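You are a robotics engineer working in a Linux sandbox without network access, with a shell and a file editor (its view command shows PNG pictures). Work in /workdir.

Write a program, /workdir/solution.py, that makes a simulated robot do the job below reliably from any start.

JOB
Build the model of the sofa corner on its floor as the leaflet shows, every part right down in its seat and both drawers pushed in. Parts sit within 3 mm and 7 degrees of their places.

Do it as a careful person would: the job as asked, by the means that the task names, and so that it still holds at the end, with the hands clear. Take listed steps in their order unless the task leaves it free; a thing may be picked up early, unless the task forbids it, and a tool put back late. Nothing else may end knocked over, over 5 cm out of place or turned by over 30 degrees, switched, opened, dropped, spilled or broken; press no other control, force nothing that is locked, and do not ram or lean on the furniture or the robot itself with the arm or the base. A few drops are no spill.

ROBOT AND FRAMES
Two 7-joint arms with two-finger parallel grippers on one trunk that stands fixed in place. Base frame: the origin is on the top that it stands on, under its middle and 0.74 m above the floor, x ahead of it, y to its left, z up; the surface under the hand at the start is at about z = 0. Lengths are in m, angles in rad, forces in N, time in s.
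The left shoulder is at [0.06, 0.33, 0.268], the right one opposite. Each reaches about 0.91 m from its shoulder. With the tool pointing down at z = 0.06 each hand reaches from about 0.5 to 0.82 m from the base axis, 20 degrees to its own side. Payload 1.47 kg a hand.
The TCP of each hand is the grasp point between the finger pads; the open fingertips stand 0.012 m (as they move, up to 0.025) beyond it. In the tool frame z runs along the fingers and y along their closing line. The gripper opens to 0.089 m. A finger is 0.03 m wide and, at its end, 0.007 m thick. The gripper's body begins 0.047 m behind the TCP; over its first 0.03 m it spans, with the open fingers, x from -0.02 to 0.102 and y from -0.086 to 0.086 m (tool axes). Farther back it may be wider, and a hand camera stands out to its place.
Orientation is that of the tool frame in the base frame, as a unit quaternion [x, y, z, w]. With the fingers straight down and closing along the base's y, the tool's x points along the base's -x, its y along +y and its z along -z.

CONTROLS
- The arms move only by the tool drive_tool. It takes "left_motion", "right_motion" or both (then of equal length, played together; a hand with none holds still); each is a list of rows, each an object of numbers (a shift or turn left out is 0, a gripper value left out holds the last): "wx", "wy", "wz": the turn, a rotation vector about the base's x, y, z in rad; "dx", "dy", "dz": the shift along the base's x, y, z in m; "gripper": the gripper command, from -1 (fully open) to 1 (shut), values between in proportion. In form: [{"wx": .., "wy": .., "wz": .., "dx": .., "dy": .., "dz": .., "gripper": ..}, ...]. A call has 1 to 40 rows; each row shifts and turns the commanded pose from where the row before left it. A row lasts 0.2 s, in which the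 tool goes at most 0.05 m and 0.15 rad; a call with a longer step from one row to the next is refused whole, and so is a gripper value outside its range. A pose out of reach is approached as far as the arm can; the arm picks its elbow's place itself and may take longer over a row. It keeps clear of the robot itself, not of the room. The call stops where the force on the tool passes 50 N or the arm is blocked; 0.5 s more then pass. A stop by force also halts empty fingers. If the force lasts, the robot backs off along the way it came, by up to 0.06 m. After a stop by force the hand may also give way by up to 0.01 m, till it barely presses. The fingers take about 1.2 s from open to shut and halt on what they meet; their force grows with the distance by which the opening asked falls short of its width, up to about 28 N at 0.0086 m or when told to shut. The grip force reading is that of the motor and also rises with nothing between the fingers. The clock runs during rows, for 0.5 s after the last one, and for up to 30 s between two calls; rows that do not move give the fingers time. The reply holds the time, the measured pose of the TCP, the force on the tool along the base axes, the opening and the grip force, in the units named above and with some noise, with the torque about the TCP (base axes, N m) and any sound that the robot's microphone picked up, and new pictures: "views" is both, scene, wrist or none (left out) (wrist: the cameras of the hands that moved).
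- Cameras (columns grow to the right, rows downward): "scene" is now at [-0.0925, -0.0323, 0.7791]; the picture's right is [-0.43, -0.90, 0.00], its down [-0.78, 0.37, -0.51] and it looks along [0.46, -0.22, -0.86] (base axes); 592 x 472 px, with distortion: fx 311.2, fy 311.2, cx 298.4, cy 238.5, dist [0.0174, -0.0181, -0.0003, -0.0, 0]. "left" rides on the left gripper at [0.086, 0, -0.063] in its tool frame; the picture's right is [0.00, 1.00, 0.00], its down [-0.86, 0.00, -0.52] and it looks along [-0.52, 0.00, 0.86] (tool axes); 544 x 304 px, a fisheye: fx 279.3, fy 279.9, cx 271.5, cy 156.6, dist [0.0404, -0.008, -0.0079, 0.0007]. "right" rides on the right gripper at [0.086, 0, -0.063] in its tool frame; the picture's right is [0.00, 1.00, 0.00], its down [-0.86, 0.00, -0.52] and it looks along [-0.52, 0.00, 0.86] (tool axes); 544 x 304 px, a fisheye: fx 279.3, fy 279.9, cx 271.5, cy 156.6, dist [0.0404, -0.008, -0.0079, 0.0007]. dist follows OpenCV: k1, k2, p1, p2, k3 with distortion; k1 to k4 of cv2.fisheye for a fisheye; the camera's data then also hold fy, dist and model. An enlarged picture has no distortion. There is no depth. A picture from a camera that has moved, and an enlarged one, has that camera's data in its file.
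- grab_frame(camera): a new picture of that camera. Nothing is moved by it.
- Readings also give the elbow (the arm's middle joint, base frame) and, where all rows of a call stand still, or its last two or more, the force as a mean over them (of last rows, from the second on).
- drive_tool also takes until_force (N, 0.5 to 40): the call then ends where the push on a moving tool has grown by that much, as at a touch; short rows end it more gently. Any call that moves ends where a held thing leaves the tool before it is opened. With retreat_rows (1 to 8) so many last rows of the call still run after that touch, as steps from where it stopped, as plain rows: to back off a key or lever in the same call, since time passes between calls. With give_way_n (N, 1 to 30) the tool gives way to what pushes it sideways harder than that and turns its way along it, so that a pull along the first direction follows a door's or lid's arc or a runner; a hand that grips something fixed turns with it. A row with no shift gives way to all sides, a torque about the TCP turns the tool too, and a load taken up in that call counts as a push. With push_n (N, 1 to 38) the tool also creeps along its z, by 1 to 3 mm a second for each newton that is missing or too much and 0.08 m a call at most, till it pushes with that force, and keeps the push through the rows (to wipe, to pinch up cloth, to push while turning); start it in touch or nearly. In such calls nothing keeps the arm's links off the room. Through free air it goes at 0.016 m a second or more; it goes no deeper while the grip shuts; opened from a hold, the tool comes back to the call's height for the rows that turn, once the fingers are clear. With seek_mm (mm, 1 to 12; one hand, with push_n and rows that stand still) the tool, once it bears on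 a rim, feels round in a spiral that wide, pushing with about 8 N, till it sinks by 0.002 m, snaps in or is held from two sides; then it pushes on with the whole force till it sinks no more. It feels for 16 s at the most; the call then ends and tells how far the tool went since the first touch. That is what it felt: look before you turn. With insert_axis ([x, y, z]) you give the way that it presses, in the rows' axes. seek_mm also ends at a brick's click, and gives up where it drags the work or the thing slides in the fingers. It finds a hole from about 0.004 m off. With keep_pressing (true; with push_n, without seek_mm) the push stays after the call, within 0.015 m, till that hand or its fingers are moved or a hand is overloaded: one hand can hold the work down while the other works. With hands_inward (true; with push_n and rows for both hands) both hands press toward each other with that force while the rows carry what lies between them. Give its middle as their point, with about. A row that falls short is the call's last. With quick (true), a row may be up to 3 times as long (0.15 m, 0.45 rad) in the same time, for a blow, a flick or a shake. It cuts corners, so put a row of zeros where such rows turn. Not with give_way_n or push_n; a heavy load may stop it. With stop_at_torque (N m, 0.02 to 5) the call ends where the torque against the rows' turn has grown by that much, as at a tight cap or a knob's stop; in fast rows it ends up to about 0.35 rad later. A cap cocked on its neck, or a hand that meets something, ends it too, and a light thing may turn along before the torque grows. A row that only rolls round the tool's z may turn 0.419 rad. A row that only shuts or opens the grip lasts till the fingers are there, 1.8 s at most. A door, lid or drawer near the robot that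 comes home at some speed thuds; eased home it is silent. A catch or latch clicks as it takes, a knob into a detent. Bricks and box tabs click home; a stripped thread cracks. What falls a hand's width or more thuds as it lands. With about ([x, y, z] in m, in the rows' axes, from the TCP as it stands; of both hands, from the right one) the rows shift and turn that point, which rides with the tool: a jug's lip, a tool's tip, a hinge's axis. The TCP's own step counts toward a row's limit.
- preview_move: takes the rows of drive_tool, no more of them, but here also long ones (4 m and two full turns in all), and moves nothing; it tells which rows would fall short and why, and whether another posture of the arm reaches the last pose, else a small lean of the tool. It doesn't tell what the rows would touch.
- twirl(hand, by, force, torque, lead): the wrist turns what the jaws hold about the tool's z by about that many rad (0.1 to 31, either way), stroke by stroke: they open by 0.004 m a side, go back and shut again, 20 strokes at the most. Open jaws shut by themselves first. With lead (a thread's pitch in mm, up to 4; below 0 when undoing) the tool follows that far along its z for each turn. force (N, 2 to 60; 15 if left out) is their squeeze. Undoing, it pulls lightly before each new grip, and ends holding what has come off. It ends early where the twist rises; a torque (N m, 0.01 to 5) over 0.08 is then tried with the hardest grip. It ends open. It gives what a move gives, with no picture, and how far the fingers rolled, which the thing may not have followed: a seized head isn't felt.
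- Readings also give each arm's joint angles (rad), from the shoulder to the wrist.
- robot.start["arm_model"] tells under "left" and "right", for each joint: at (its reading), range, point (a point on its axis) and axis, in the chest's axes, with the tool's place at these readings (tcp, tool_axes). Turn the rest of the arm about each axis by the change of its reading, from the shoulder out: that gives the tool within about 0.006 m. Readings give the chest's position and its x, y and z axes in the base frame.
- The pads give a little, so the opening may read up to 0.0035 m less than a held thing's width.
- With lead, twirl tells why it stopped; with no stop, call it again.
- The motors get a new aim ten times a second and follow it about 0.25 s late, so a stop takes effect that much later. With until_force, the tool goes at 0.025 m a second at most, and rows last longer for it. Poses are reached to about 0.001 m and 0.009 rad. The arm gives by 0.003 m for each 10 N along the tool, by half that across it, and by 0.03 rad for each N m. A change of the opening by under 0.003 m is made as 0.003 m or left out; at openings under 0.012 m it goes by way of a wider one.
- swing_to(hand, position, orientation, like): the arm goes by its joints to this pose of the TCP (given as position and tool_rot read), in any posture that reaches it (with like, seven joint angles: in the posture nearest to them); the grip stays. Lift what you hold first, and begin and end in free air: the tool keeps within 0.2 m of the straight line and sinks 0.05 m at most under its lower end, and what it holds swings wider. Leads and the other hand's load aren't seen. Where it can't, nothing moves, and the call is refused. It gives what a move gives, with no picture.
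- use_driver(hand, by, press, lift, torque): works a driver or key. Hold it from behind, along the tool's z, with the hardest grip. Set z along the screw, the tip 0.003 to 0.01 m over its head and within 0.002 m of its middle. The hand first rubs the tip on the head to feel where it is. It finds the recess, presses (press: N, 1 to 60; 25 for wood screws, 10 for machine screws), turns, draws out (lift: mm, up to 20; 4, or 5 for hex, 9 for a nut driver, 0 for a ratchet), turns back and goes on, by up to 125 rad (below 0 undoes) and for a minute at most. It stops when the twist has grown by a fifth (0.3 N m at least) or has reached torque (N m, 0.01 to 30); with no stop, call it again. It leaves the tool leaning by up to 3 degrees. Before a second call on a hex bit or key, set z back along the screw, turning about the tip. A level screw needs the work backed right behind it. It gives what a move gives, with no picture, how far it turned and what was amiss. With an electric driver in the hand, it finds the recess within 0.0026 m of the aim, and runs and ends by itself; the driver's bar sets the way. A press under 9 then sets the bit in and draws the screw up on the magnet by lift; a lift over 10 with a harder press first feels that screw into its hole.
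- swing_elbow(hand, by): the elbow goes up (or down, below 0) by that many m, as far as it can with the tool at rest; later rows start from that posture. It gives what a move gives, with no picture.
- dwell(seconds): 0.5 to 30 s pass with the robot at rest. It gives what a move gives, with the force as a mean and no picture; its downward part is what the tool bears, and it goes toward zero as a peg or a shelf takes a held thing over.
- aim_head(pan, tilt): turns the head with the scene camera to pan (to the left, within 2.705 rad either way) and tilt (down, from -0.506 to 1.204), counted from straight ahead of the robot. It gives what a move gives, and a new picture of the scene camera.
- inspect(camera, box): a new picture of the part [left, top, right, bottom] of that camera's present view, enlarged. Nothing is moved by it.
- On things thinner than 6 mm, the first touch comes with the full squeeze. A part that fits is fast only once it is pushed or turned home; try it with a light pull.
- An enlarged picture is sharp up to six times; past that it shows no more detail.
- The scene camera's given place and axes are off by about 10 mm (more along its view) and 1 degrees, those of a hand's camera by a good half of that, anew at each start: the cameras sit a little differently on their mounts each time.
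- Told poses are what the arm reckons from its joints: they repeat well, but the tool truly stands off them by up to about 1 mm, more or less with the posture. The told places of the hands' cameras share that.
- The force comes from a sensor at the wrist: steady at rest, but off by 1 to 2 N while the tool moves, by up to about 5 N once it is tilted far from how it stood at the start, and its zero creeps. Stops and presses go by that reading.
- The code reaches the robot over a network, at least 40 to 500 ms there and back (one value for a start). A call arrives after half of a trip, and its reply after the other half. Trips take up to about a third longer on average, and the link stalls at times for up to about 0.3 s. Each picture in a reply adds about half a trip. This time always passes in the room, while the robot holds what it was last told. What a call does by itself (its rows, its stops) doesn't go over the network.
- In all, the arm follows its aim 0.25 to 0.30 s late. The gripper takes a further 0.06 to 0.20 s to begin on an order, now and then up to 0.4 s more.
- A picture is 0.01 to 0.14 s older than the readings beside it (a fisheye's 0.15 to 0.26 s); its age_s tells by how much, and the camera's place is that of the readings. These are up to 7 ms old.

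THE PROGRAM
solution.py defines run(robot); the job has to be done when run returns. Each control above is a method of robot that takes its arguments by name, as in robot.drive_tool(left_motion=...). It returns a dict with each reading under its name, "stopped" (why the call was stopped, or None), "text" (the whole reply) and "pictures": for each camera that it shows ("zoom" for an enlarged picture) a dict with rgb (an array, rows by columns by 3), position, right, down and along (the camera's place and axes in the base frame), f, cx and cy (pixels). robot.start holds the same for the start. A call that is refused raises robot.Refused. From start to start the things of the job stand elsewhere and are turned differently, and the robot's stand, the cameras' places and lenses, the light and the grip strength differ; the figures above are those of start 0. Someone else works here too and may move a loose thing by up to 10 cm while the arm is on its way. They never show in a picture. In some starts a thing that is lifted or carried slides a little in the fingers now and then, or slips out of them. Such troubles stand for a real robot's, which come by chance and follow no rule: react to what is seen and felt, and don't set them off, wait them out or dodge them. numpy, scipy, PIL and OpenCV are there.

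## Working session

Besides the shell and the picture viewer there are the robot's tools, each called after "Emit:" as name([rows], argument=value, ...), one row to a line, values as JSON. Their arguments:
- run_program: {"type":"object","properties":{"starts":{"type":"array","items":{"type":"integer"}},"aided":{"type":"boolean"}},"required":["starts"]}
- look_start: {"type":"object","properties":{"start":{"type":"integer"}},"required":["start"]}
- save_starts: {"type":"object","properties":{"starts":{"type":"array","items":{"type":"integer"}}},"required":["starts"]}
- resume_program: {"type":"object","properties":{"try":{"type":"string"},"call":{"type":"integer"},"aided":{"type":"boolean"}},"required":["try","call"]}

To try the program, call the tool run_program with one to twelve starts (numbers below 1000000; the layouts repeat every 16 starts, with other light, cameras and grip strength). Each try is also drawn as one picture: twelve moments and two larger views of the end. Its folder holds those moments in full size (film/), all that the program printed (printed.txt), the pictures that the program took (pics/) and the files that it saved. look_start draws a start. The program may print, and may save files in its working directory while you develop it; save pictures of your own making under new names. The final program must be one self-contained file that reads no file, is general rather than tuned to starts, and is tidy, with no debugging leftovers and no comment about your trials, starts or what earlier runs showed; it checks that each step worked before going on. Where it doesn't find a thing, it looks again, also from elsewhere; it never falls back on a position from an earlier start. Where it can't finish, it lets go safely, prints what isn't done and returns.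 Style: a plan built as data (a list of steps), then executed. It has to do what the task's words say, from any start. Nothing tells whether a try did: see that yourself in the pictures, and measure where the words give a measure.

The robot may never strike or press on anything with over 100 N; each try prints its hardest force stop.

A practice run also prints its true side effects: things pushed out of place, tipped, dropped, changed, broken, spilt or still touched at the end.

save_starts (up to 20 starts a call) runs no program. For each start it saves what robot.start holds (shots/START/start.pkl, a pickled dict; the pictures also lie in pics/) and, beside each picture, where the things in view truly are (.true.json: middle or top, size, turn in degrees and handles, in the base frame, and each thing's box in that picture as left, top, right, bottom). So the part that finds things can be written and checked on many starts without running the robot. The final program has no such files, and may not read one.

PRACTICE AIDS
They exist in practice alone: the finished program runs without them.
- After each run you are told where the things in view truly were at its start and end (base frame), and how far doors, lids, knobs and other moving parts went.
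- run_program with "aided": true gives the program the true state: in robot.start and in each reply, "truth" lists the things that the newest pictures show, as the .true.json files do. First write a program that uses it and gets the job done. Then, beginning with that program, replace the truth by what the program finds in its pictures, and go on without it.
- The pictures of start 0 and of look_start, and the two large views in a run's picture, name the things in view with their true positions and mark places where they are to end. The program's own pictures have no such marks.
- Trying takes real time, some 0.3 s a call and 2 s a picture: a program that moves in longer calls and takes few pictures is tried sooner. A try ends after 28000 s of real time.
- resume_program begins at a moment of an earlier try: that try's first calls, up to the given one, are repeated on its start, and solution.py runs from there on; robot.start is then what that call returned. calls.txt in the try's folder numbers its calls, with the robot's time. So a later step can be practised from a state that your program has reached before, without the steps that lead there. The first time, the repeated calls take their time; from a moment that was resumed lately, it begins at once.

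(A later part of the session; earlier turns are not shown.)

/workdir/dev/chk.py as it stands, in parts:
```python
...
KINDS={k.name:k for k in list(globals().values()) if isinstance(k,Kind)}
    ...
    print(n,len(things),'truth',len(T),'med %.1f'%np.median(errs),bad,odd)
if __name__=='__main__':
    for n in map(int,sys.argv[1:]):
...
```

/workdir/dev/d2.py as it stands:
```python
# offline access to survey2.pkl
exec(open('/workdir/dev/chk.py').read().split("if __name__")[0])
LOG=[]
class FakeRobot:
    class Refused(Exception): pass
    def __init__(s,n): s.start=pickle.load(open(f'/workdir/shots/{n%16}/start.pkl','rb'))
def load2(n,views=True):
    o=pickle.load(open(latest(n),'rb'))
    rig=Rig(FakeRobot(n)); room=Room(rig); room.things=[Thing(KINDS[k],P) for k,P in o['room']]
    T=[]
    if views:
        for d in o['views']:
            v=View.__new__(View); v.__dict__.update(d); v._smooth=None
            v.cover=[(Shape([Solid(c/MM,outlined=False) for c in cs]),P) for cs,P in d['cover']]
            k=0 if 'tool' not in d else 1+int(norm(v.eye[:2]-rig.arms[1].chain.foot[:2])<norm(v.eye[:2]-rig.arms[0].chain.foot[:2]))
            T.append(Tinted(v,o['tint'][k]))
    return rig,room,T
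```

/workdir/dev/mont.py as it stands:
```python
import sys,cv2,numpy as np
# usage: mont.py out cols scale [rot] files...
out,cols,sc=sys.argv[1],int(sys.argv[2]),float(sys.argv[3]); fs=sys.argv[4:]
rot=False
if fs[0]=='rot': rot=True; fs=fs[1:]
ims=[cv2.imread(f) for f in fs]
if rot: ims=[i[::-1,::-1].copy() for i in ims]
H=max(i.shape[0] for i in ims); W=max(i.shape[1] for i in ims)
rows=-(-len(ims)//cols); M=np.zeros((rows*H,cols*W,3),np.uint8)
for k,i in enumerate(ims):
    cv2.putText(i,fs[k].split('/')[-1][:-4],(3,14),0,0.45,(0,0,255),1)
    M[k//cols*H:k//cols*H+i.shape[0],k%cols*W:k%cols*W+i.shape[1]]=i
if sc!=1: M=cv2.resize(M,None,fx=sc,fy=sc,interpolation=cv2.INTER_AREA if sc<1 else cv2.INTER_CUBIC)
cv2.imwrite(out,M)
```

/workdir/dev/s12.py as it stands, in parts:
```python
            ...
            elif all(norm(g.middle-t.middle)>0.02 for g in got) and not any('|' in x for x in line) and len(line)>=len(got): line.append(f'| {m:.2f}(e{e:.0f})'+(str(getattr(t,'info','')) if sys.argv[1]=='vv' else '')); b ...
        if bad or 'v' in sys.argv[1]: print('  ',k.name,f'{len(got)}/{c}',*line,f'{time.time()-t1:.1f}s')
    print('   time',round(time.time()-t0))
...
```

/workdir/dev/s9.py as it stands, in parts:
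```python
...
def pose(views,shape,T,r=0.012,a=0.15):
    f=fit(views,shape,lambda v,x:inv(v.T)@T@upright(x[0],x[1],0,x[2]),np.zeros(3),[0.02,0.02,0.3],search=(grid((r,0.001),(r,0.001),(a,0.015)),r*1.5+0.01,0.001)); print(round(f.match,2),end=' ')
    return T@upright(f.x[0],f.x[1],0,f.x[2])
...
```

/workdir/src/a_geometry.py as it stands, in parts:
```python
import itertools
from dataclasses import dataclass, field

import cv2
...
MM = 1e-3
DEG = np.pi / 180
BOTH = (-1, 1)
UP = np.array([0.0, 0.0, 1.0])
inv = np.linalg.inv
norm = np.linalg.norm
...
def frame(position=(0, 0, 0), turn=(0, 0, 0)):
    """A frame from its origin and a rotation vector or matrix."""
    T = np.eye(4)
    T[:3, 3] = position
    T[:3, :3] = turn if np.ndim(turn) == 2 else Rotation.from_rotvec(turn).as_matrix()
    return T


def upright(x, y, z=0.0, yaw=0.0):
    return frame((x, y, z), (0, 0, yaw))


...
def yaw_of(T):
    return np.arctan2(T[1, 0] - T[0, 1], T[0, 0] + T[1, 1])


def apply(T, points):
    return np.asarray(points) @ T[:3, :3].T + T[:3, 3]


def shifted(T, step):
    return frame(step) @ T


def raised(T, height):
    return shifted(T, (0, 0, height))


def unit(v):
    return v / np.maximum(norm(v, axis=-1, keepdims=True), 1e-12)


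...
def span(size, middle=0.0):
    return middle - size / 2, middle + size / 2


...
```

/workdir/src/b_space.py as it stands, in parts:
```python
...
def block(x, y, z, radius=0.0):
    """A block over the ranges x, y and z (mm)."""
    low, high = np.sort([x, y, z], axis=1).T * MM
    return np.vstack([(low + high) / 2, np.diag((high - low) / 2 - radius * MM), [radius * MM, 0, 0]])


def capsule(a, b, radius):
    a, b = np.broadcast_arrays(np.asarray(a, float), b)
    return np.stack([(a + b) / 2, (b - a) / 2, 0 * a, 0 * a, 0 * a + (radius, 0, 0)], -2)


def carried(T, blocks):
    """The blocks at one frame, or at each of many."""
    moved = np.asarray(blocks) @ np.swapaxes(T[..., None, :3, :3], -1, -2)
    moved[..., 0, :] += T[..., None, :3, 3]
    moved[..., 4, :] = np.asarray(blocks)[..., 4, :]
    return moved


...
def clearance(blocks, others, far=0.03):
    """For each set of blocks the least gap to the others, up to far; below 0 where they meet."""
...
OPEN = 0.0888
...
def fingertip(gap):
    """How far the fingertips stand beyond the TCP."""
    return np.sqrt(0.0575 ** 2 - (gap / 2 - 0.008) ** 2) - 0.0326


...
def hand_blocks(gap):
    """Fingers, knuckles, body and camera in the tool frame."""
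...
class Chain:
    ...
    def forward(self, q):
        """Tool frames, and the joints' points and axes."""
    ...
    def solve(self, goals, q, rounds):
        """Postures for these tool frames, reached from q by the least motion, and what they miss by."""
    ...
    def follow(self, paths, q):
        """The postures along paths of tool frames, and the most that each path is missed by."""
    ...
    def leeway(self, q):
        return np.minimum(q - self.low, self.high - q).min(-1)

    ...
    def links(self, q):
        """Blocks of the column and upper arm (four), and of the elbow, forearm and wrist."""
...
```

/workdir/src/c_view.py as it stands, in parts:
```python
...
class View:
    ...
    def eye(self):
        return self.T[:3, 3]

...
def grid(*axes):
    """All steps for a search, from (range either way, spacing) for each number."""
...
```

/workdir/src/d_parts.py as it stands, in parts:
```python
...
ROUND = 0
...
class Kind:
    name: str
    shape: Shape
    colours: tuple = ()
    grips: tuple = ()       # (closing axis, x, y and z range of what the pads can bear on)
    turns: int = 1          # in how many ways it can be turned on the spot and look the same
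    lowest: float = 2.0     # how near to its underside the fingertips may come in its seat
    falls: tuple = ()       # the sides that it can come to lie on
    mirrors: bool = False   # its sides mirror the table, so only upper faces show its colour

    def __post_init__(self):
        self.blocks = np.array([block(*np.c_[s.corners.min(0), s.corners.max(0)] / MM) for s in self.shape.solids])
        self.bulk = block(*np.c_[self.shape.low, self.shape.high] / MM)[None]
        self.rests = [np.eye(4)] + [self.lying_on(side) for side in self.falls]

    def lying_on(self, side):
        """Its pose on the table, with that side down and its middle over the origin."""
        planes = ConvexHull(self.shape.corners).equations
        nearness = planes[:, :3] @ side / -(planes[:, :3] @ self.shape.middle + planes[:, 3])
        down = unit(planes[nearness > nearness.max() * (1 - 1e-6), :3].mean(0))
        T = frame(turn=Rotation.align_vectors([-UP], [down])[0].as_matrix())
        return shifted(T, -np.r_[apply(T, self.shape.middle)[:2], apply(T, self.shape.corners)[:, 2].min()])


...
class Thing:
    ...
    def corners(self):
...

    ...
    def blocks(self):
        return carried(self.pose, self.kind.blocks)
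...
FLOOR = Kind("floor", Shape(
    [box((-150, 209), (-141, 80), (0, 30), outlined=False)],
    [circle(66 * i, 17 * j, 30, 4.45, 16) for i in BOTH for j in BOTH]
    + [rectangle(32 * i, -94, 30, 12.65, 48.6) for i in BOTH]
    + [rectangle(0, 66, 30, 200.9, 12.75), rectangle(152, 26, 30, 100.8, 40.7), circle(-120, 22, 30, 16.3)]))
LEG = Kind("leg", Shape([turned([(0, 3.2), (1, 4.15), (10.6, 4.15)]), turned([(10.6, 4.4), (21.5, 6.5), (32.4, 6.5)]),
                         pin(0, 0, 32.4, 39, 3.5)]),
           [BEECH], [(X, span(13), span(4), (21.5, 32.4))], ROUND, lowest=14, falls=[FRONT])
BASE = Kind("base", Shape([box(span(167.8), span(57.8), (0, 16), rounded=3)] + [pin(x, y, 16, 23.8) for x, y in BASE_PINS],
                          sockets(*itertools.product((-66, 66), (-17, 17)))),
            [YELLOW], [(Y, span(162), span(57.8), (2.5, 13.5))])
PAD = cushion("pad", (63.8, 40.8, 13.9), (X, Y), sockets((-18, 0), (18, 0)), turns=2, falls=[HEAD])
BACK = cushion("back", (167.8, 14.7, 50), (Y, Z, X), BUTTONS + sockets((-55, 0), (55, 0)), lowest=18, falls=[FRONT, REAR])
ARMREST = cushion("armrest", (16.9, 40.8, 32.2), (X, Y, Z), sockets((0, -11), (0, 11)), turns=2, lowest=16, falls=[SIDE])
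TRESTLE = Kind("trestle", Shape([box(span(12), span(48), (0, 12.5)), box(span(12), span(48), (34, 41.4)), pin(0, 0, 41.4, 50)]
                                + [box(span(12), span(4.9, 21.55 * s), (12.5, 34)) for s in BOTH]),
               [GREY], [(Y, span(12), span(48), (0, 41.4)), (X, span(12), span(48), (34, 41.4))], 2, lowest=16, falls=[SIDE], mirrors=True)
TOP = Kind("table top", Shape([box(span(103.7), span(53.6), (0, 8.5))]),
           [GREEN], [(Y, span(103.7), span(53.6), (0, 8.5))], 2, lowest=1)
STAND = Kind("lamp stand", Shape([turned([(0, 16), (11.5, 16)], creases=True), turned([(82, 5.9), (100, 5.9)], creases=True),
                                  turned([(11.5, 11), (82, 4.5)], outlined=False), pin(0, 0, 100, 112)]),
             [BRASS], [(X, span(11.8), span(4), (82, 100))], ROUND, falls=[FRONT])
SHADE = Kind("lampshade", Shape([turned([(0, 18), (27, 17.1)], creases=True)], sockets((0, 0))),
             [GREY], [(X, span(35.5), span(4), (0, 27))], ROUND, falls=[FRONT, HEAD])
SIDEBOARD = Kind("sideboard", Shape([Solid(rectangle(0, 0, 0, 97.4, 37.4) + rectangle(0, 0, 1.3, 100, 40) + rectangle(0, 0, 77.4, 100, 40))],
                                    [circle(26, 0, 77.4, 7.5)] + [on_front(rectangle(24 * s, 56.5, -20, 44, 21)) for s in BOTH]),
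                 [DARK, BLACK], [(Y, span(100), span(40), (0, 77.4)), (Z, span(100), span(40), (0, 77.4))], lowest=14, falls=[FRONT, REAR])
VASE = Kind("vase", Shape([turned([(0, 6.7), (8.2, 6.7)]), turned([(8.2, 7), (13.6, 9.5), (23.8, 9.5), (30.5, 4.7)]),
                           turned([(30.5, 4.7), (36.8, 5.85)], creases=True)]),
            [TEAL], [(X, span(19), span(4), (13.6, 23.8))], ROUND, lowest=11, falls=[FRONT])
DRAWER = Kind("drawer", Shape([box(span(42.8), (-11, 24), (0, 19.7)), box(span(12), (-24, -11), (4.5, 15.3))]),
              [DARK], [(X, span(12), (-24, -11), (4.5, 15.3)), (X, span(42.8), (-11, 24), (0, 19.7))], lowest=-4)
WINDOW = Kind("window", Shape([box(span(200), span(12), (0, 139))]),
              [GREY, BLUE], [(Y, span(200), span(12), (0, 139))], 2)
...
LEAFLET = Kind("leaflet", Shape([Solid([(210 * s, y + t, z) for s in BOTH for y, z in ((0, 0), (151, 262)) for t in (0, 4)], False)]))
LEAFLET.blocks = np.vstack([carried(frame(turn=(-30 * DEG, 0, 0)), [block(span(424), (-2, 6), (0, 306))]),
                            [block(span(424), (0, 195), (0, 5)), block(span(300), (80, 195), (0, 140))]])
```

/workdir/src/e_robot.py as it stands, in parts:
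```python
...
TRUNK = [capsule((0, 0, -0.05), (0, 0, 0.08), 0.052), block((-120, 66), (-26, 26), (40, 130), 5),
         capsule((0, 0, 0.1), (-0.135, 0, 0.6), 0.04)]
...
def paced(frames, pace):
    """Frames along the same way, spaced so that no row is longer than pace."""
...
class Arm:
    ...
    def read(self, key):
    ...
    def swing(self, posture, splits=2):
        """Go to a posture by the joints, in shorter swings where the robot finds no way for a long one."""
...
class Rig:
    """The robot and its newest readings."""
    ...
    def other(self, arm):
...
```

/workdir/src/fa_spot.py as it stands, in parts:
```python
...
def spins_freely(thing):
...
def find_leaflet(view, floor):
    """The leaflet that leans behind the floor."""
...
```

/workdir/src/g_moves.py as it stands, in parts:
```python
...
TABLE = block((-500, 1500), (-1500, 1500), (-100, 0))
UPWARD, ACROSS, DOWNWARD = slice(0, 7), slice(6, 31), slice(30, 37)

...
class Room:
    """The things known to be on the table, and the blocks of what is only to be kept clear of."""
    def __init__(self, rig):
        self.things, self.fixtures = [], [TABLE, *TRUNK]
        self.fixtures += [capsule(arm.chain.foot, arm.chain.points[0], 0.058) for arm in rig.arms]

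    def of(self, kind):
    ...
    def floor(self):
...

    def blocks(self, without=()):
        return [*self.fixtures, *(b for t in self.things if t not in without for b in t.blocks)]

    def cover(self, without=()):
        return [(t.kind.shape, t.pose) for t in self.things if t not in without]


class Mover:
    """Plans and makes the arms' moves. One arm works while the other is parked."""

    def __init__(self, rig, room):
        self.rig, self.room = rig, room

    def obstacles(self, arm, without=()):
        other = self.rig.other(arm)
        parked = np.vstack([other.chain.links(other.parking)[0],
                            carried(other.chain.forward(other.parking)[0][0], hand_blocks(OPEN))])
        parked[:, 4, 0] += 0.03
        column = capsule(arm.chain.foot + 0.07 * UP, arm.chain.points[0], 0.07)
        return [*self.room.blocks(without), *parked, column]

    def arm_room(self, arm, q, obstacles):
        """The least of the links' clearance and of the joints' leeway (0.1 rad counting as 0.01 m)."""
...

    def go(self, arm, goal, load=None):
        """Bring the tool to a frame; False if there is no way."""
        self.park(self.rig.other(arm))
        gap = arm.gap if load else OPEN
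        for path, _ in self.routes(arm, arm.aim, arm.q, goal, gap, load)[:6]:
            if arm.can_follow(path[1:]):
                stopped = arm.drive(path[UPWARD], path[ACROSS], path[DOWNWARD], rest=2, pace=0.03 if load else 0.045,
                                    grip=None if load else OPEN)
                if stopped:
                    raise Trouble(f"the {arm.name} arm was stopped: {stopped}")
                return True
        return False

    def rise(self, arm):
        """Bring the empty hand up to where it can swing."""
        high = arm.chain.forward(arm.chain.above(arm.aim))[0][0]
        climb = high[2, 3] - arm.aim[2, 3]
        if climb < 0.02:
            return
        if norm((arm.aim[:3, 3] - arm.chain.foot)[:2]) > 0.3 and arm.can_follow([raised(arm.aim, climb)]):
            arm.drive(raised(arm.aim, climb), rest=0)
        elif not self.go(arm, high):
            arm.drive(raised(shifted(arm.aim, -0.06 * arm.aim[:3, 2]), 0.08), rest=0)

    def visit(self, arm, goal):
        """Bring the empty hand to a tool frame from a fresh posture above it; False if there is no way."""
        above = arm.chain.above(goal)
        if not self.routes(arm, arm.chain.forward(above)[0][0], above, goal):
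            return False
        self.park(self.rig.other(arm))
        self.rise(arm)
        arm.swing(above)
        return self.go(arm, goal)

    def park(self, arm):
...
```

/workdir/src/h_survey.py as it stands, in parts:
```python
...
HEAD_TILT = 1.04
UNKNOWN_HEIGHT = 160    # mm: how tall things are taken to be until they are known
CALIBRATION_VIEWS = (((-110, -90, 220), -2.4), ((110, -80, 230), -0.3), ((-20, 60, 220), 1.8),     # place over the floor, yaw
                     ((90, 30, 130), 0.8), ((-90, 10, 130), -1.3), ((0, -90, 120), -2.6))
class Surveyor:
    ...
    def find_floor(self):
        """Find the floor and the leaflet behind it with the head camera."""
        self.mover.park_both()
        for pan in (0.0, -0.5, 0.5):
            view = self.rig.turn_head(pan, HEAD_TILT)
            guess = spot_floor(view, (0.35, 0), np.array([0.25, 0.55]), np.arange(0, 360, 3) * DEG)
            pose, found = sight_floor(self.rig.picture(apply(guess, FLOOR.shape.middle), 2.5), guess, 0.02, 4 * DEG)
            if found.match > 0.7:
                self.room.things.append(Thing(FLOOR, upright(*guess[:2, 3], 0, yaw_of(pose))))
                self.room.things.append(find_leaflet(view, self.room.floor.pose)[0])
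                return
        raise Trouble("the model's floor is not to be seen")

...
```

```bash
cd /workdir && python - <<'E'
exec(open('/workdir/dev/d2.py').read())
for n in range(16):
    R=[Thing(KINDS[k],P) for k,P in pickle.load(open(f'dev/set/room{n}.pkl','rb'))]
    f=[t for t in R if t.kind is FLOOR][0]; l=[t for t in R if t.kind is LEAFLET][0]
    far=max((t for t in R if t.kind not in(FLOOR,LEAFLET)),key=lambda t:t.corners[:,0].max())
    print(n,'floor',f.pose[:2,3].round(3).tolist(),round(yaw_of(f.pose)/DEG),'leaf',l.pose[:2,3].round(3).tolist(),round(yaw_of(l.pose)/DEG),'far',far.kind.name,far.corners[:,0].max().round(3))
E
rm -f pics/m.png; python dev/mont.py pics/m.png 2 0.8 runs/019_start10/pics/006_scene.png runs/018_start7/pics/006_scene.png runs/019_start13/pics/006_scene.png runs/018_start2/pics/006_scene.png; ls runs/018_start7/pics | head -12
```

```text
0 floor [0.34, -0.22] -90 leaf [0.535, -0.227] -94 far drawer 0.653
1 floor [0.34, -0.22] -90 leaf [0.534, -0.202] -88 far window rack 0.581
2 floor [0.34, -0.22] -90 leaf [0.526, -0.276] -87 far back 0.633
3 floor [0.34, -0.02] -90 leaf [0.537, -0.08] -89 far sideboard 0.611
4 floor [0.341, 0.08] -90 leaf [0.533, -0.029] -85 far back 0.519
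5 floor [0.29, -0.27] -89 leaf [0.509, -0.21] -93 far window rack 0.527
6 floor [0.34, -0.22] -90 leaf [0.528, -0.254] -83 far pad 0.596
7 floor [0.34, -0.02] -90 leaf [0.57, -0.053] -89 far vase 0.678
8 floor [0.34, -0.22] -89 leaf [0.539, -0.317] -92 far vase 0.608
9 floor [0.339, -0.22] -90 leaf [0.524, -0.254] -90 far drawer 0.595
10 floor [0.34, -0.22] -91 leaf [0.575, -0.279] -88 far pad 0.506
11 floor [0.34, -0.22] -90 leaf [0.52, -0.2] -91 far armrest 0.62
12 floor [0.34, 0.031] -90 leaf [0.571, 0.019] -94 far drawer 0.612
13 floor [0.341, -0.118] -90 leaf [0.538, -0.182] -86 far lamp stand 0.61
14 floor [0.34, -0.22] -90 leaf [0.526, -0.234] -90 far drawer 0.577
15 floor [0.341, -0.12] -90 leaf [0.526, -0.188] -89 far back 0.622
000_left.json
000_left.png
000_right.json
000_right.png
000_scene.json
000_scene.png
009_scene.json
009_scene.png
010_zoom.json
010_zoom.png
015_zoom.json
015_zoom.png[ WARN:0@0.006] global loadsave.cpp:275 findDecoder imread_('runs/019_start10/pics/006_scene.png'): can't open/read file: check file path/integrity
[ WARN:0@0.006] global loadsave.cpp:275 findDecoder imread_('runs/018_start7/pics/006_scene.png'): can't open/read file: check file path/integrity
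[ WARN:0@0.006] global loadsave.cpp:275 findDecoder imread_('runs/019_start13/pics/006_scene.png'): can't open/read file: check file path/integrity
Traceback (most recent call last):
  File "/workdir/dev/mont.py", line 8, in <module>
    H=max(i.shape[0] for i in ims); W=max(i.shape[1] for i in ims)
  File "/workdir/dev/mont.py", line 8, in <genexpr>
    H=max(i.shape[0] for i in ims); W=max(i.shape[1] for i in ims)
          ^^^^^^^
AttributeError: 'NoneType' object has no attribute 'shape'
```

View /workdir/runs/018_start7/film.png

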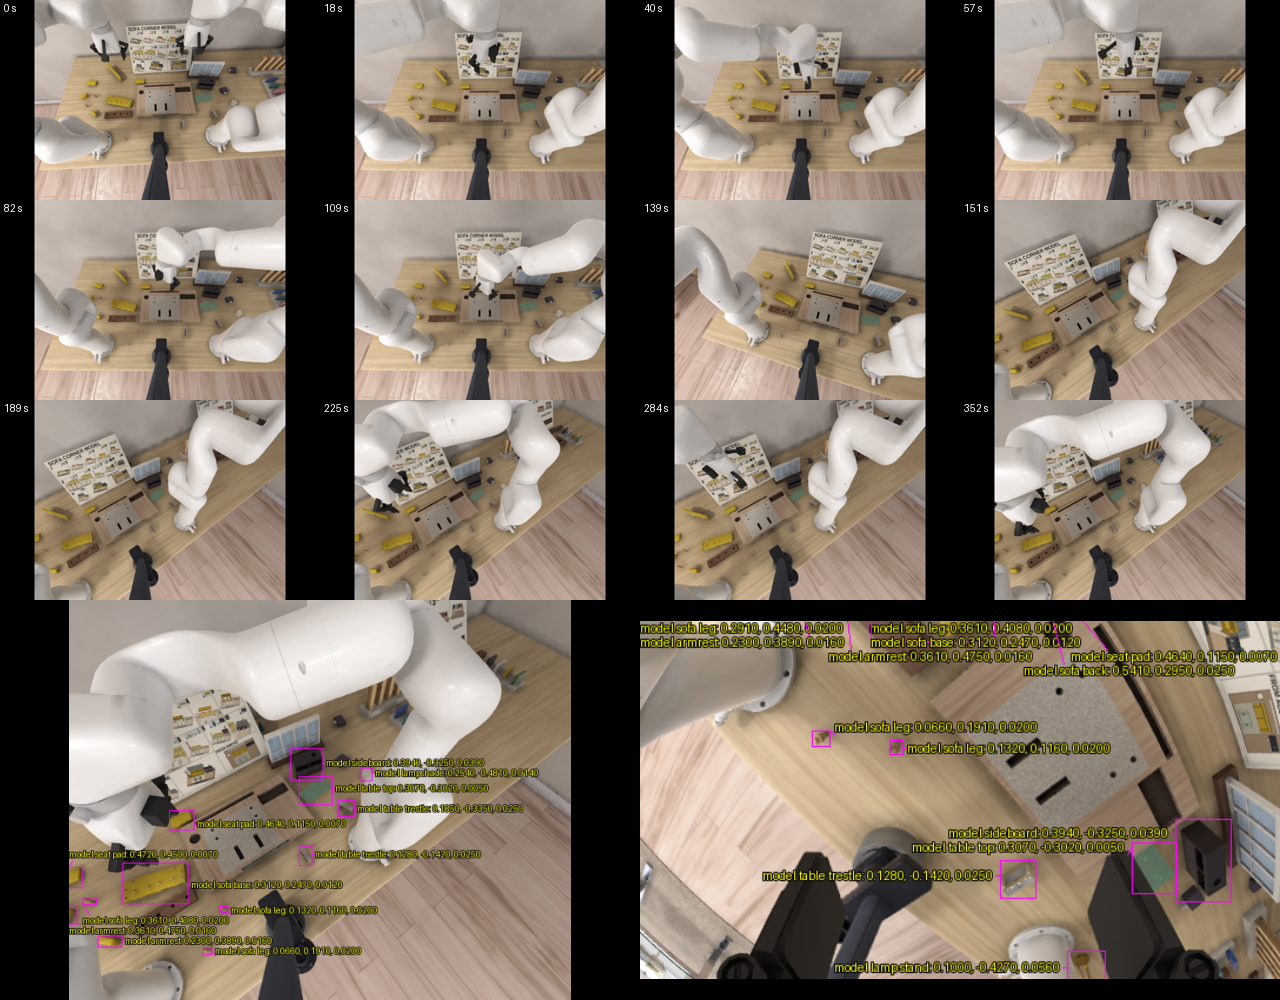

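```bash
cd /workdir
python - <<'E'
import re
p='/workdir/src/d_parts.py'; s=open(p).read()
s=s.replace("    lowest: float = 2.0     # how near to its underside the fingertips may come in its seat\n","")
s=re.sub(r", lowest=-?\d+","",s)
s=s.replace("[block(span(424), (0, 195), (0, 5)), block(span(300), (80, 195), (0, 140))]])","[block(span(424), (-22, 175), (0, 12)), block(span(300), (80, 175), (0, 140))]])")
open(p,'w').write(s)
p='/workdir/src/a_geometry.py'; s=open(p).read()
s=s.replace("import itertools\nfrom dataclasses import dataclass, field\n","import functools\nimport itertools\nfrom dataclasses import dataclass\n")
open(p,'w').write(s)

p='/workdir/src/g_moves.py'; s=open(p).read()
s=s.replace('''    def go(self, arm, goal, load=None):
        """Bring the tool to a frame; False if there is no way."""
        self.park(self.rig.other(arm))
        gap = arm.gap if load else OPEN
''','''    def go(self, arm, goal, gap=OPEN, load=None):
        """Bring the tool to a frame; False if there is no way."""
        self.park(self.rig.other(arm))
''')
s=s.replace("grip=None if load else OPEN)","grip=None if load else gap)")
s=s.replace("        elif not self.go(arm, high):","        elif not self.go(arm, high, arm.gap):")
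s=s.replace('''    def visit(self, arm, goal):
        """Bring the empty hand to a tool frame from a fresh posture above it; False if there is no way."""
        above = arm.chain.above(goal)
        if not self.routes(arm, arm.chain.forward(above)[0][0], above, goal):
            return False
        self.park(self.rig.other(arm))
        self.rise(arm)
        arm.swing(above)
        return self.go(arm, goal)
''','''    def approaches(self, arm, goal, gap):
        """The routes to a tool frame from the poised posture above it."""
        above = arm.chain.above(goal)
        return self.routes(arm, arm.chain.forward(above)[0][0], above, goal, gap)

    def visit(self, arm, goal, gap=OPEN):
        """Bring the empty hand to a tool frame from a fresh posture above it; False if there is no way."""
        if not self.approaches(arm, goal, gap):
            return False
        self.park(self.rig.other(arm))
        self.rise(arm)
        arm.swing(arm.chain.above(goal))
        return self.go(arm, goal, gap)

    def line(self, arm, start, q, goal):
        """The posture at the end of a straight move, or None if the arm can't make it."""
        path = np.array(paced([start, goal], 0.02))
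        postures, miss = arm.chain.follow(path[None], q)
        return postures[0, -1] if miss[0] < 1 * MM and self.arm_room(arm, postures, self.obstacles(arm)).min() >= 0 else None
''')
s=s.replace('''    def blocks(self, without=()):
        return [*self.fixtures, *(b for t in self.things if t not in without for b in t.blocks)]
''','''    def blocks(self, without=()):
        return [*self.fixtures, *self.bounds, *(b for t in self.things if t not in without for b in t.blocks)]

    def fence(self, kit):
        """Keep clear of the wall behind the leaflet, and of whatever stands to either side of these things."""
        wall = apply(self.of(LEAFLET)[0].pose, (0, 0.175, 0))[0] / MM
        self.bounds = [block((wall, 1500), (-1500, 1500), (0, 1500))]
        if kit:
            across = np.vstack([thing.corners for thing in kit])[:, 1] / MM
            for side in (-1500, across.min() - 65), (across.max() + 65, 1500):
                self.bounds += [block((-100, wall), side, (0, UNKNOWN_HEIGHT)), block((wall - 150, wall), side, (0, 280))]
''')
s=s.replace("        self.things, self.fixtures = [], [TABLE, *TRUNK]","        self.things, self.bounds, self.fixtures = [], [], [TABLE, *TRUNK]")
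s=s.replace("UPWARD, ACROSS, DOWNWARD =","UNKNOWN_HEIGHT = 160    # mm: how tall things are taken to be until they are known\nUPWARD, ACROSS, DOWNWARD =")
open(p,'w').write(s)
p='/workdir/src/h_survey.py'; s=open(p).read()
s=s.replace("UNKNOWN_HEIGHT = 160    # mm: how tall things are taken to be until they are known\n","")
s=s.replace("""                self.room.things.append(find_leaflet(view, self.room.floor.pose)[0])
""","""                self.room.things.append(find_leaflet(view, self.room.floor.pose)[0])
                self.room.fence(())
""")
open(p,'w').write(s)
E
cat > src/i_grasp.py <<'E'


# ---------------------------------------------------------------------------
# Choosing the hand, the grasp and the way for carrying a part
# ---------------------------------------------------------------------------

PAD_HALF, PAD_LENGTH = 15 * MM, 30 * MM
STEEPEST = 62 * DEG
MARGINS = {9 * MM: 0.0, 5 * MM: 0.15, 2.5 * MM: 0.5}      # how far each finger stands off the part, and the cost
LEAST_ROOM = 1.4 * MM


@dataclass
class Holds:
    """Ways to hold a part: tool frames in its frame, with the width gripped, the cost and a number for each orientation."""
    frames: np.ndarray
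    widths: np.ndarray
    costs: np.ndarray
    groups: np.ndarray


@functools.cache
def holds_of(kind):
    found, group = [], 0
    for rank, (axis, *ranges) in enumerate(kind.grips):
        low, high = np.array(ranges).T * MM
        width, size = high[axis] - low[axis], (high - low) * (np.arange(3) != axis)
        cells = np.clip(size // MM, 1, 40).astype(int)
        face = (np.indices(cells).reshape(3, -1).T + 0.5) / cells * size - size / 2
        area = np.prod(np.delete(size, axis))
        for sign, angle in itertools.product((1,) if kind.turns == ROUND else BOTH, np.arange(0, 360, 15) * DEG):
            y = sign * np.eye(3)[axis]
            z = Rotation.from_rotvec(angle * y).apply(np.roll(y, 1))
            turn = np.c_[np.cross(y, z), y, z]
            across, _, along = (face @ turn).T
            spacing = max(4 * MM, across.max() / 10)
            shift, tip = grid((min(across.max() + 9 * MM, 0.05), spacing), (14 * MM, 2 * MM)).T
            tip = tip + 18 * MM - np.abs(size @ np.abs(z)) / 2
            touch = (np.abs(across - shift[:, None]) < PAD_HALF) & (np.abs(along - tip[:, None] + PAD_LENGTH / 2) < PAD_LENGTH / 2)
            share = touch.mean(1) * area / min(area, 420e-6)
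            middle = touch @ face / np.maximum(touch.sum(1, keepdims=True), 1)
            lever = norm((middle + (low + high) / 2 - kind.shape.middle)[:, :2], axis=1)
            cost = 1.5 * np.clip(1 - share, 0, 1) + lever / 0.04 + 0.4 * np.abs(middle @ turn[:, 0] - shift) / PAD_HALF + 0.4 * rank
            cost += 0.2 * np.abs(tip - middle @ z - 9 * MM) / PAD_LENGTH
            frames = np.tile(frame(turn=turn), (len(tip), 1, 1))
            frames[:, :3, 3] = (low + high) / 2 + np.outer(shift, turn[:, 0]) + np.outer(tip - fingertip(width), z)
            good = share > 0.35
            for gap in (width + 2 * MM, width + 10 * MM):
                good &= clearance(carried(frames, hand_blocks(gap)), kind.blocks, 2 * MM) > 0.4 * MM
            good &= clearance(carried(frames, hand_blocks(width)[6:]), kind.blocks, 6 * MM) > 5 * MM
            found.append((frames[good], np.full(good.sum(), width), cost[good], np.full(good.sum(), group)))
            group += 1
    return Holds(*map(np.concatenate, zip(*found)))


def spins(turns):
    count = 24 if turns == ROUND else turns
    return np.array([upright(0, 0, 0, 2 * np.pi * k / count) for k in range(count)])


def hand_room(tools, gaps, obstacles):
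    """The least clearance of the hand at these frames, with the fingers at any of the gaps."""
    return np.min([clearance(carried(tools, hand_blocks(gap)), obstacles, 8 * MM) for gap in gaps], 0)


def stances(tools, widths, usable, obstacles):
    """The cost of standing at each tool frame (a row for each hold), and the best opening of the fingers there."""
    tilt = np.arccos(np.clip(-tools[..., 2, 2], -1, 1))
    usable = usable[:, None] & (tilt < STEEPEST) & (np.abs(tools[..., 2, 1]) < 0.15)
    costs, openings = np.full(usable.shape, np.inf), np.zeros(usable.shape)
    for width in np.unique(widths):
        these = usable & (widths == width)[:, None]
        height, shut = hand_room(tools[these], [width], [TABLE]), hand_room(tools[these], [width], obstacles)
        for margin, price in MARGINS.items():
            gap = min(width + 2 * margin, OPEN)
            room = np.minimum(shut, hand_room(tools[these], [gap], obstacles))
            cost = price + 1.2 * (1 - room / (8 * MM)) ** 2 + 0.6 * np.clip(1 - height / (4 * MM), 0, 1) + 1.2 * tilt[these]
            cost[np.minimum(room, height) < LEAST_ROOM] = np.inf
            openings[these] = np.where(cost < costs[these], gap, openings[these])
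            costs[these] = np.minimum(cost, costs[these])
    return costs, openings


@dataclass
class Target:
    """Where a part is to go: its pose, the way of its last straight move, and in how many turns it may stand there."""
    pose: np.ndarray
    turns: int
    entry: np.ndarray


@dataclass
class Carry:
    arm: Arm
    thing: Thing
    width: float
    spin: np.ndarray        # how a round thing is taken to be turned where it stands
    hold: np.ndarray        # the tool in the thing's frame
    opening: float
    look: float             # how far above the grasp the hand stops to look
    landing: np.ndarray     # the thing's pose at the end
    standoff: np.ndarray    # from there to where the carrying ends
    release: float

    @property
    def grasp(self):
        return self.thing.pose @ self.spin @ self.hold


class Planner:
    def __init__(self, room, mover):
        self.room, self.mover = room, mover

    def reach_costs(self, arm, tools, costs, groups, obstacles):
        """How awkward each orientation is for the arm, and its last joint's angle there."""
        result, roll = np.full(costs.shape, np.inf), np.zeros(costs.shape)
        cells = [(rows, rows[costs[rows, column].argmin()], column) for rows in (np.flatnonzero(groups == g) for g in np.unique(groups))
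                 for column in range(costs.shape[1]) if np.isfinite(costs[rows, column]).any()]
        if cells:
            goals = np.array([tools[row, column] for _, row, column in cells])
            q, miss = arm.chain.solve(goals, arm.chain.above(goals), 14)
            room = self.mover.arm_room(arm, q, obstacles)
            reach = norm(arm.chain.forward(q)[1][:, 4] - arm.chain.points[0], axis=1)
            cost = np.clip(1 - room / 0.02, 0, 1) + np.clip(reach - 0.5, 0, 1) / 0.2 + 0.1 * np.abs(q[:, 6]) + 0.15 * arm.parked
            for (rows, _, column), c, angle in zip(cells, np.where((miss < 1 * MM) & (room >= 0), cost, np.inf), q[:, 6]):
                result[rows, column], roll[rows, column] = c, angle
        return result, roll

    def standoff(self, thing, target):
        """The shortest step back from the target that leaves the thing clear of everything."""
        obstacles = self.room.blocks([thing])
        for more in np.arange(8, 120, 4) * MM:
            step = -target.entry - more * unit(target.entry)
            if clearance(carried(shifted(target.pose, step), thing.kind.bulk), obstacles) > 6 * MM:
                break
        return step

    def options(self, thing, target):
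        """The grasps that suit both ends, best first."""
        holds, obstacles = holds_of(thing.kind), self.room.blocks([thing])[1:]
        ends, usable = [], np.ones(len(holds.costs), bool)
        for pose, turns in ((thing.pose, ROUND if thing.kind.turns == ROUND else 1), (target.pose, target.turns)):
            tools = pose @ spins(turns) @ holds.frames[:, None]
            costs, openings = stances(tools, holds.widths, usable, obstacles)
            usable = np.isfinite(costs).any(1)
            ends.append((tools, costs, openings, spins(turns)))
        (picks, pick_costs, openings, pick_spins), (places, place_costs, releases, place_spins) = ends
        pick_costs[~usable] = np.inf
        place_costs += 1.0 * np.clip(places[..., :3, 0] @ unit(target.entry) * (target.entry[2] == 0), 0, 1)
        standoff, found = self.standoff(thing, target), []
        for arm in self.mover.working_arms:
            around = self.mover.obstacles(arm)
            pick, pick_roll = self.reach_costs(arm, picks, pick_costs, holds.groups, around)
            place, place_roll = self.reach_costs(arm, places, place_costs, holds.groups, around)
            for group in np.unique(holds.groups[usable]):
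                rows = np.flatnonzero(usable & (holds.groups == group))
                total = ((holds.costs[:, None] + pick_costs + pick)[rows, :, None] + (place_costs + place)[rows, None]
                         + 0.1 * np.abs(pick_roll[rows, :, None] - place_roll[rows, None]))
                for i, j in np.argwhere(np.isfinite(total).any(0)):
                    found.append((total[:, i, j].min(), arm, group, rows[total[:, i, j].argmin()], i, j))
        for cost, arm, group, row, i, j in sorted(found, key=lambda option: option[0]):
            yield (arm, group, "pick", i), (arm, group, "place", j), Carry(
                arm, thing, holds.widths[row], pick_spins[i], holds.frames[row], openings[row, i], 0.0,
                target.pose @ place_spins[j], standoff, releases[row, j])
            self.cost = cost

    def carry(self, thing, target, tries=14):
        """A way to take the thing to the target in one grasp, or None."""
        barred = set()
        for pick, place, carry in self.options(thing, target):
            if not barred & {pick, place}:
                q = self.reach_grasp(carry)
                if q is not None and self.reach_landing(carry, q):
                    return carry
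                barred.add(pick if q is None else place)
                if len(barred) >= tries:
                    break
        return None

    def reach_grasp(self, carry):
        """The arm's posture at the grasp if it gets there, by way of a halt above it."""
        arm, grasp = carry.arm, carry.grasp
        tips = apply(grasp, (0, 0, fingertip(carry.opening)))[2]
        for above in (0.035, 0.06, 0.02, 0.1):
            carry.look = carry.thing.corners[:, 2].max() + above - tips
            for _, q in self.mover.approaches(arm, raised(grasp, carry.look), carry.opening)[:1]:
                return self.mover.line(arm, raised(grasp, carry.look), q, grasp)
        return None

    def reach_landing(self, carry, q):
        place = carry.landing @ carry.hold
        hover = shifted(place, carry.standoff)
        routes = self.mover.routes(carry.arm, carry.grasp, q, hover, carry.width, (carry.thing, inv(carry.hold)))
        return any(self.mover.line(carry.arm, hover, q, place) is not None for _, q in routes[:2])

    def free_places(self, thing, rest, near):
        """Targets on the bare table with room round them, those near a point first."""
        spots = grid((0.24, 0.03), (0.6, 0.03), (0, 1)) + (0.34, 0, 0)
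        radius = norm((apply(rest, thing.kind.shape.corners))[:, :2], axis=1).max()
        room = clearance(capsule(spots + 0.02 * UP, spots + 0.15 * UP, 0.0), self.room.blocks([thing])[1:], radius + 0.06) - radius
        cost = norm(spots - near, axis=1) + 6 * (0.06 - room)
        chosen = []
        for spot in spots[np.argsort(cost)][:(room > 0.015).sum()]:
            if len(chosen) < 5 and all(norm(spot - other) > 0.1 for other in chosen):
                chosen.append(spot)
                for yaw in (0,) if spins_freely(Thing(thing.kind, rest)) else np.array((-90, 0, 90, 180)) * DEG:
                    yield Target(upright(*spot, yaw) @ rest, ROUND if spins_freely(Thing(thing.kind, rest)) else 1, -2 * MM * UP)

    def could_go_on(self, thing, place, target):
        """Whether the thing could be taken to the target from another place."""
        pose, thing.pose = thing.pose, place.pose
        try:
            return self.carry(thing, target, 4) is not None
        finally:
            thing.pose = pose

    def detour(self, thing, target):
        """A carry to a free place from which the target is easier to reach, or None."""
        present = max(thing.kind.rests, key=lambda rest: rest[2, :3] @ thing.pose[2, :3])
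        between = np.array([0.42, np.clip((thing.middle[1] + target.pose[1, 3]) / 2, -0.2, 0.2), 0])
        for rest in [thing.kind.rests[0]] + [present] * (present is not thing.kind.rests[0]):
            for place in self.free_places(thing, rest, between):
                carry = self.carry(thing, place, 4)
                if carry and self.could_go_on(thing, place, target):
                    return carry, place
        return None
E
cat > src/k_plan.py <<'E'


# ---------------------------------------------------------------------------
# The plan, in the leaflet's order
# ---------------------------------------------------------------------------

@dataclass
class Step:
    name: str
    kind: Kind
    carrier: Kind           # the part that holds the seat
    seat: tuple             # where the part's origin ends, in the carrier's frame (mm)
    travel: tuple           # its way from the mouth of the seat to the end (mm)


INTO_FLOOR, ONTO_PINS = (0, 0, -10), (0, 0, -7.8)
PLAN = [
    Step("rear left leg", LEG, FLOOR, (-66, 17, 20), INTO_FLOOR),
    Step("rear right leg", LEG, FLOOR, (66, 17, 20), INTO_FLOOR),
    Step("front left leg", LEG, FLOOR, (-66, -17, 20), INTO_FLOOR),
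    Step("front right leg", LEG, FLOOR, (66, -17, 20), INTO_FLOOR),
    Step("sofa base", BASE, FLOOR, (0, 0, 52.4), (0, 0, -6.6)),
    Step("left seat pad", PAD, BASE, (-32.7, -8.2, 16), ONTO_PINS),
    Step("right seat pad", PAD, BASE, (32.7, -8.2, 16), ONTO_PINS),
    Step("sofa back", BACK, BASE, (0, 21.2, 16), ONTO_PINS),
    Step("left armrest", ARMREST, BASE, (-75.2, -8.2, 16), ONTO_PINS),
    Step("right armrest", ARMREST, BASE, (75.2, -8.2, 16), ONTO_PINS),
    Step("left trestle", TRESTLE, FLOOR, (-32, -94, 20), INTO_FLOOR),
    Step("right trestle", TRESTLE, FLOOR, (32, -94, 20), INTO_FLOOR),
    Step("table top", TOP, FLOOR, (0, -94, 61.4), (0, 0, -8.6)),
    Step("lamp stand", STAND, FLOOR, (-120, 22, 20), INTO_FLOOR),
    Step("lampshade", SHADE, STAND, (0, 0, 100), (0, 0, -12)),
    Step("sideboard", SIDEBOARD, FLOOR, (152, 26, 20), INTO_FLOOR),
    Step("vase", VASE, SIDEBOARD, (26, 0, 69.4), (0, 0, -8)),
    Step("left drawer", DRAWER, SIDEBOARD, (-24, -9, 46.6), (0, 35, 0)),
    Step("right drawer", DRAWER, SIDEBOARD, (24, -9, 46.6), (0, 35, 0)),
    Step("window", WINDOW, FLOOR, (0, 66, 20), INTO_FLOOR),
]
E
cat > dev/p1.py <<'E'
# offline planning of the whole job
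exec(open('/workdir/dev/d2.py').read())
def setup(n):
    rig=Rig(FakeRobot(n)); room=Room(rig); room.things=[Thing(KINDS[k],P) for k,P in pickle.load(open(f'/workdir/dev/set/room{n}.pkl','rb'))]
    room.fence([t for t in room.things])
    for a in rig.arms: a.table_tint=0
    mv=Mover(rig,room); return rig,room,mv,Planner(room,mv)
def tilt(T):
    return np.copysign(np.arccos(np.clip(-T[2,2],-1,1)),T[2,0])/DEG
def desc(c):
    return f'{c.arm.name[0].upper()} w{c.width*1e3:.0f} t{tilt(c.grasp):.0f}/{tilt(c.landing@c.hold):.0f} m{(c.opening-c.width)*500:.0f}/{(c.release-c.width)*500:.0f} h{apply(c.hold,(0,0,fingertip(c.width))).__mul__(1e3).round().astype(int).tolist()} so{norm(c.standoff)*1e3:.0f}'
if __name__=='__main__':
  verbose='v' in sys.argv
  for n in [int(a) for a in sys.argv[1:] if a!='v']:
    rig,room,mv,pl=setup(n); placed=[]; t0=time.time(); out=[]
    for st in PLAN:
        car=room.of(st.carrier)[0]; t1=time.time()
        tg=Target(car.pose@frame(np.array(st.seat)*MM),st.kind.turns,car.pose[:3,:3]@np.array(st.travel)*MM)
        cands=[t for t in room.of(st.kind) if t not in placed]; c=None; how=''
        for th in cands:
            c=pl.carry(th,tg)
            if c: break
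        if not c:
            for th in cands:
                d=pl.detour(th,tg)
                if d: how=f'DETOUR {th.middle[:2].round(2)} {desc(d[0])} to {d[1].pose[:2,3].round(2)} '; th.pose=d[1].pose; c=pl.carry(th,tg); break
        if not c: how=f'FAIL {th.middle[:2].round(3)}'; th.pose=tg.pose
        else: how+=desc(c); th.pose=c.landing
        placed.append(th)
        odd=not c or 'DETOUR' in how or ' t0/0 m9' not in how.replace('-0','0')
        if verbose or odd: print('  ',n,st.name,how,f'{time.time()-t1:.1f}s')
    print(n,'done',round(time.time()-t0),'s')
E
python dev/p1.py v 4
```

```text
   4 rear left leg L w13 t-30/-30 m9/9 h[0, -6, 25] so18 1.5s
   4 rear right leg L w13 t-0/-0 m9/9 h[0, 0, 18] so18 1.3s
   4 front left leg L w13 t-0/-0 m9/9 h[0, 0, 18] so18 1.7s
   4 front right leg L w13 t-0/-0 m9/9 h[0, 0, 18] so18 2.3s
   4 sofa base L w58 t0/0 m9/9 h[0, 0, 3] so15 0.4s
   4 left seat pad L w41 t-0/-0 m9/9 h[-4, 0, 5] so16 0.5s
   4 right seat pad FAIL [0.13 0.2 ] 0.2s/workdir/src/b_space.py:76: RuntimeWarning: invalid value encountered in sqrt
  return np.sqrt(0.0575 ** 2 - (gap / 2 - 0.008) ** 2) - 0.0326
numpy/linalg/_linalg.py:2431: RuntimeWarning: invalid value encountered in det
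  r = _umath_linalg.det(a, signature=signature)
Traceback (most recent call last):
  File "/workdir/dev/p1.py", line 21, in <module>
    c=pl.carry(th,tg)
  File "/workdir/src/i_grasp.py", line 170, in carry
    for pick, place, carry in self.options(thing, target):
                              ~~~~~~~~~~~~^^^^^^^^^^^^^^^
  File "/workdir/src/i_grasp.py", line 153, in options
    pick, pick_roll = self.reach_costs(arm, picks, pick_costs, holds.groups, around)
                      ~~~~~~~~~~~~~~~~^^^^^^^^^^^^^^^^^^^^^^^^^^^^^^^^^^^^^^^^^^^^^^
  File "/workdir/src/i_grasp.py", line 121, in reach_costs
    q, miss = arm.chain.solve(goals, arm.chain.above(goals), 14)
              ~~~~~~~~~~~~~~~^^^^^^^^^^^^^^^^^^^^^^^^^^^^^^^^^^^
  File "/workdir/src/b_space.py", line 127, in solve
    turn = Rotation.from_matrix(goals[:, :3, :3] @ T[:, :3, :3].transpose(0, 2, 1)).as_rotvec()
           ~~~~~~~~~~~~~~~~~~~~^^^^^^^^^^^^^^^^^^^^^^^^^^^^^^^^^^^^^^^^^^^^^^^^^^^^
  File "scipy/spatial/transform/_rotation.pyx", line 1159, in scipy.spatial.transform._rotation.Rotation.from_matrix
numpy.linalg.LinAlgError: SVD did not converge
```

```bash
cd /workdir && sed -i 's/(167.8, 14.7, 50), (Y, Z, X)/(167.8, 14.7, 50), (Y, Z)/' src/d_parts.py && cat > dev/p2.py <<'E'
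exec(open('/workdir/dev/p1.py').read().split("if __name__")[0])
def why(n,kind,xy):
    rig,room,mv,pl=setup(n)
    th=min(room.of(kind),key=lambda t:norm(t.middle[:2]-xy)); H=holds_of(kind); ob=room.blocks([th])[1:]
    tools=th.pose@spins(ROUND if kind.turns==ROUND else 1)@H.frames[:,None]
    costs,op=stances(tools,H.widths,np.ones(len(H.costs),bool),ob)
    print('holds',len(H.costs),'valid',np.isfinite(costs).sum())
    for arm in rig.arms:
        A=mv.obstacles(arm); k=0
        for g in np.unique(H.groups):
            rows=np.flatnonzero(H.groups==g)
            for j in range(costs.shape[1]):
                if np.isfinite(costs[rows,j]).any():
                    T=tools[rows[costs[rows,j].argmin()],j][None]; q,miss=arm.chain.solve(T,arm.chain.above(T),14)
                    L=arm.chain.links(q)[0,4:]; cl=np.array([[clearance(l[None],[o]) for o in A] for l in L]); i=np.unravel_index(cl.argmin(),cl.shape)
                    hc=clearance(carried(T,hand_blocks(H.widths[rows[0]])),A)[0]
                    k+=1
                    if k<25: print(arm.name,g,j,f'w{H.widths[rows[0]]*1e3:.0f} yaw{np.arctan2(T[0,1,0],T[0,0,0])/DEG:.0f} t{tilt(T[0]):.0f} miss{miss[0]*1e3:.1f} lee{arm.chain.leeway(q)[0]:.2f} link{i[0]+4} ob{i[1]-len(A)} {cl.min()*1e3:.0f} hand{hc*1e3:.0f}',q[0].round(1))
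why(int(sys.argv[1]),KINDS[sys.argv[2]],np.array(list(map(float,sys.argv[3:5]))))
E
python dev/p2.py 4 pad 0.13 0.2
```

```text
holds 8172 valid 78
left 17 0 w64 yaw-61 t-15 miss0.0 lee-0.00 link6 ob-1 2 hand-0 [ 1.  -0.5  0.   3.2 -0.   0.8 -0. ]
left 18 0 w64 yaw-61 t-0 miss0.0 lee-0.32 link6 ob-1 -93 hand-0 [ 1.  -1.4  0.   3.5  0.   1.1 -0. ]
left 19 0 w64 yaw-61 t15 miss26.7 lee-0.46 link6 ob-1 -132 hand-6 [ 1.  -1.4 -0.   3.6  0.   0.7 -0. ]
left 42 0 w64 yaw119 t-0 miss0.0 lee-0.16 link6 ob-1 -45 hand-9 [ 1.  -0.7  0.   3.3  0.   0.5  3.1]
left 43 0 w64 yaw119 t15 miss0.0 lee-0.06 link6 ob-1 14 hand-3 [ 1.  -0.4  0.   3.1  0.   0.7  3.1]
left 48 0 w41 yaw29 t0 miss0.0 lee-0.24 link6 ob-1 -69 hand-0 [ 1.2 -1.1  0.   3.4  0.   0.8  1.7]
left 84 0 w41 yaw-151 t-0 miss0.0 lee-0.24 link6 ob-1 -69 hand-0 [ 0.9 -1.1  0.   3.4  0.   0.8 -1.7]
right 17 0 w64 yaw-61 t-15 miss0.0 lee0.92 link4 ob-90 30 hand-0 [1.4 0.5 0.1 2.1 0.4 0.4 2.1]
right 18 0 w64 yaw-61 t-0 miss0.0 lee0.54 link8 ob-19 -30 hand-14 [1.4 0.6 0.  1.9 0.  0.7 2.5]
right 19 0 w64 yaw-61 t15 miss0.0 lee0.39 link8 ob-18 -65 hand-21 [ 1.5  0.6  0.   1.7 -0.2  1.   2.7]
right 42 0 w64 yaw119 t-0 miss0.0 lee1.13 link8 ob-19 -3 hand-24 [ 1.4  0.5  0.   2.   0.   0.6 -0.7]
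right 43 0 w64 yaw119 t15 miss0.0 lee0.99 link4 ob-90 30 hand-18 [ 1.3  0.4  0.1  2.2  0.4  0.3 -1. ]
right 48 0 w41 yaw29 t0 miss0.0 lee1.16 link8 ob-19 -12 hand-3 [1.5 0.5 0.  2.  0.  0.6 1. ]
right 84 0 w41 yaw-151 t-0 miss0.0 lee0.82 link8 ob-19 -29 hand-2 [ 1.4  0.5  0.   1.9  0.   0.7 -2.2]
```

```bash
cd /workdir && python - <<'E'
p='/workdir/src/i_grasp.py'; s=open(p).read()
s=s.replace("            good = share > 0.35\n","            good = touch.mean(1) > min(0.5, 45e-6 / area)\n")
open(p,'w').write(s)
p='/workdir/src/g_moves.py'; s=open(p).read()
s=s.replace("parked[:, 4, 0] += 0.03","parked[:, 4, 0] += 0.01")
open(p,'w').write(s)
E
(python dev/p1.py 0 1 2 3 4 5 6 7 > /tmp/a.txt 2>&1 &  python dev/p1.py 8 9 10 11 12 13 14 15 > /tmp/b.txt 2>&1; wait); cat /tmp/a.txt /tmp/b.txt | grep -E "FAIL|DETOUR|done|Error" | cut -c1-190
```

```text
   0 right drawer FAIL [ 0.63 -0.58] 0.2s
0 done 20 s
   1 right trestle FAIL [ 0.15 -0.38] 0.6s
1 done 17 s
2 done 17 s
   3 front right leg FAIL [0.12 0.23] 4.3s
   3 table top FAIL [ 0.07 -0.14] 0.4s
3 done 33 s
   4 right trestle FAIL [ 0.21 -0.25] 0.8s
4 done 24 s
   5 right trestle FAIL [ 0.17 -0.53] 0.6s
   5 right drawer FAIL [ 0.38 -0.74] 0.2s
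5 done 25 s
   6 right trestle FAIL [ 0.13 -0.41] 0.7s
   6 right drawer FAIL [ 0.4  -0.61] 0.2s
6 done 19 s
7 done 19 s
8 done 26 s
9 done 17 s
   10 front right leg FAIL [ 0.16 -0.29] 0.2s
   10 right armrest FAIL [0.17 0.2 ] 0.9s
   10 right trestle FAIL [ 0.12 -0.4 ] 0.4s
10 done 13 s
   11 right seat pad FAIL [ 0.47 -0.25] 0.8s
   11 right armrest FAIL [0.6  0.05] 0.7s
   11 right trestle FAIL [ 0.1  -0.43] 0.7s
   11 right drawer FAIL [ 0.36 -0.73] 0.2s
11 done 20 s
12 done 22 s
   13 front right leg FAIL [0.12 0.24] 4.8s
   13 table top FAIL [ 0.11 -0.17] 1.1s
13 done 47 s
14 done 18 s
   15 table top FAIL [ 0.12 -0.2 ] 0.7s
15 done 20 s
```

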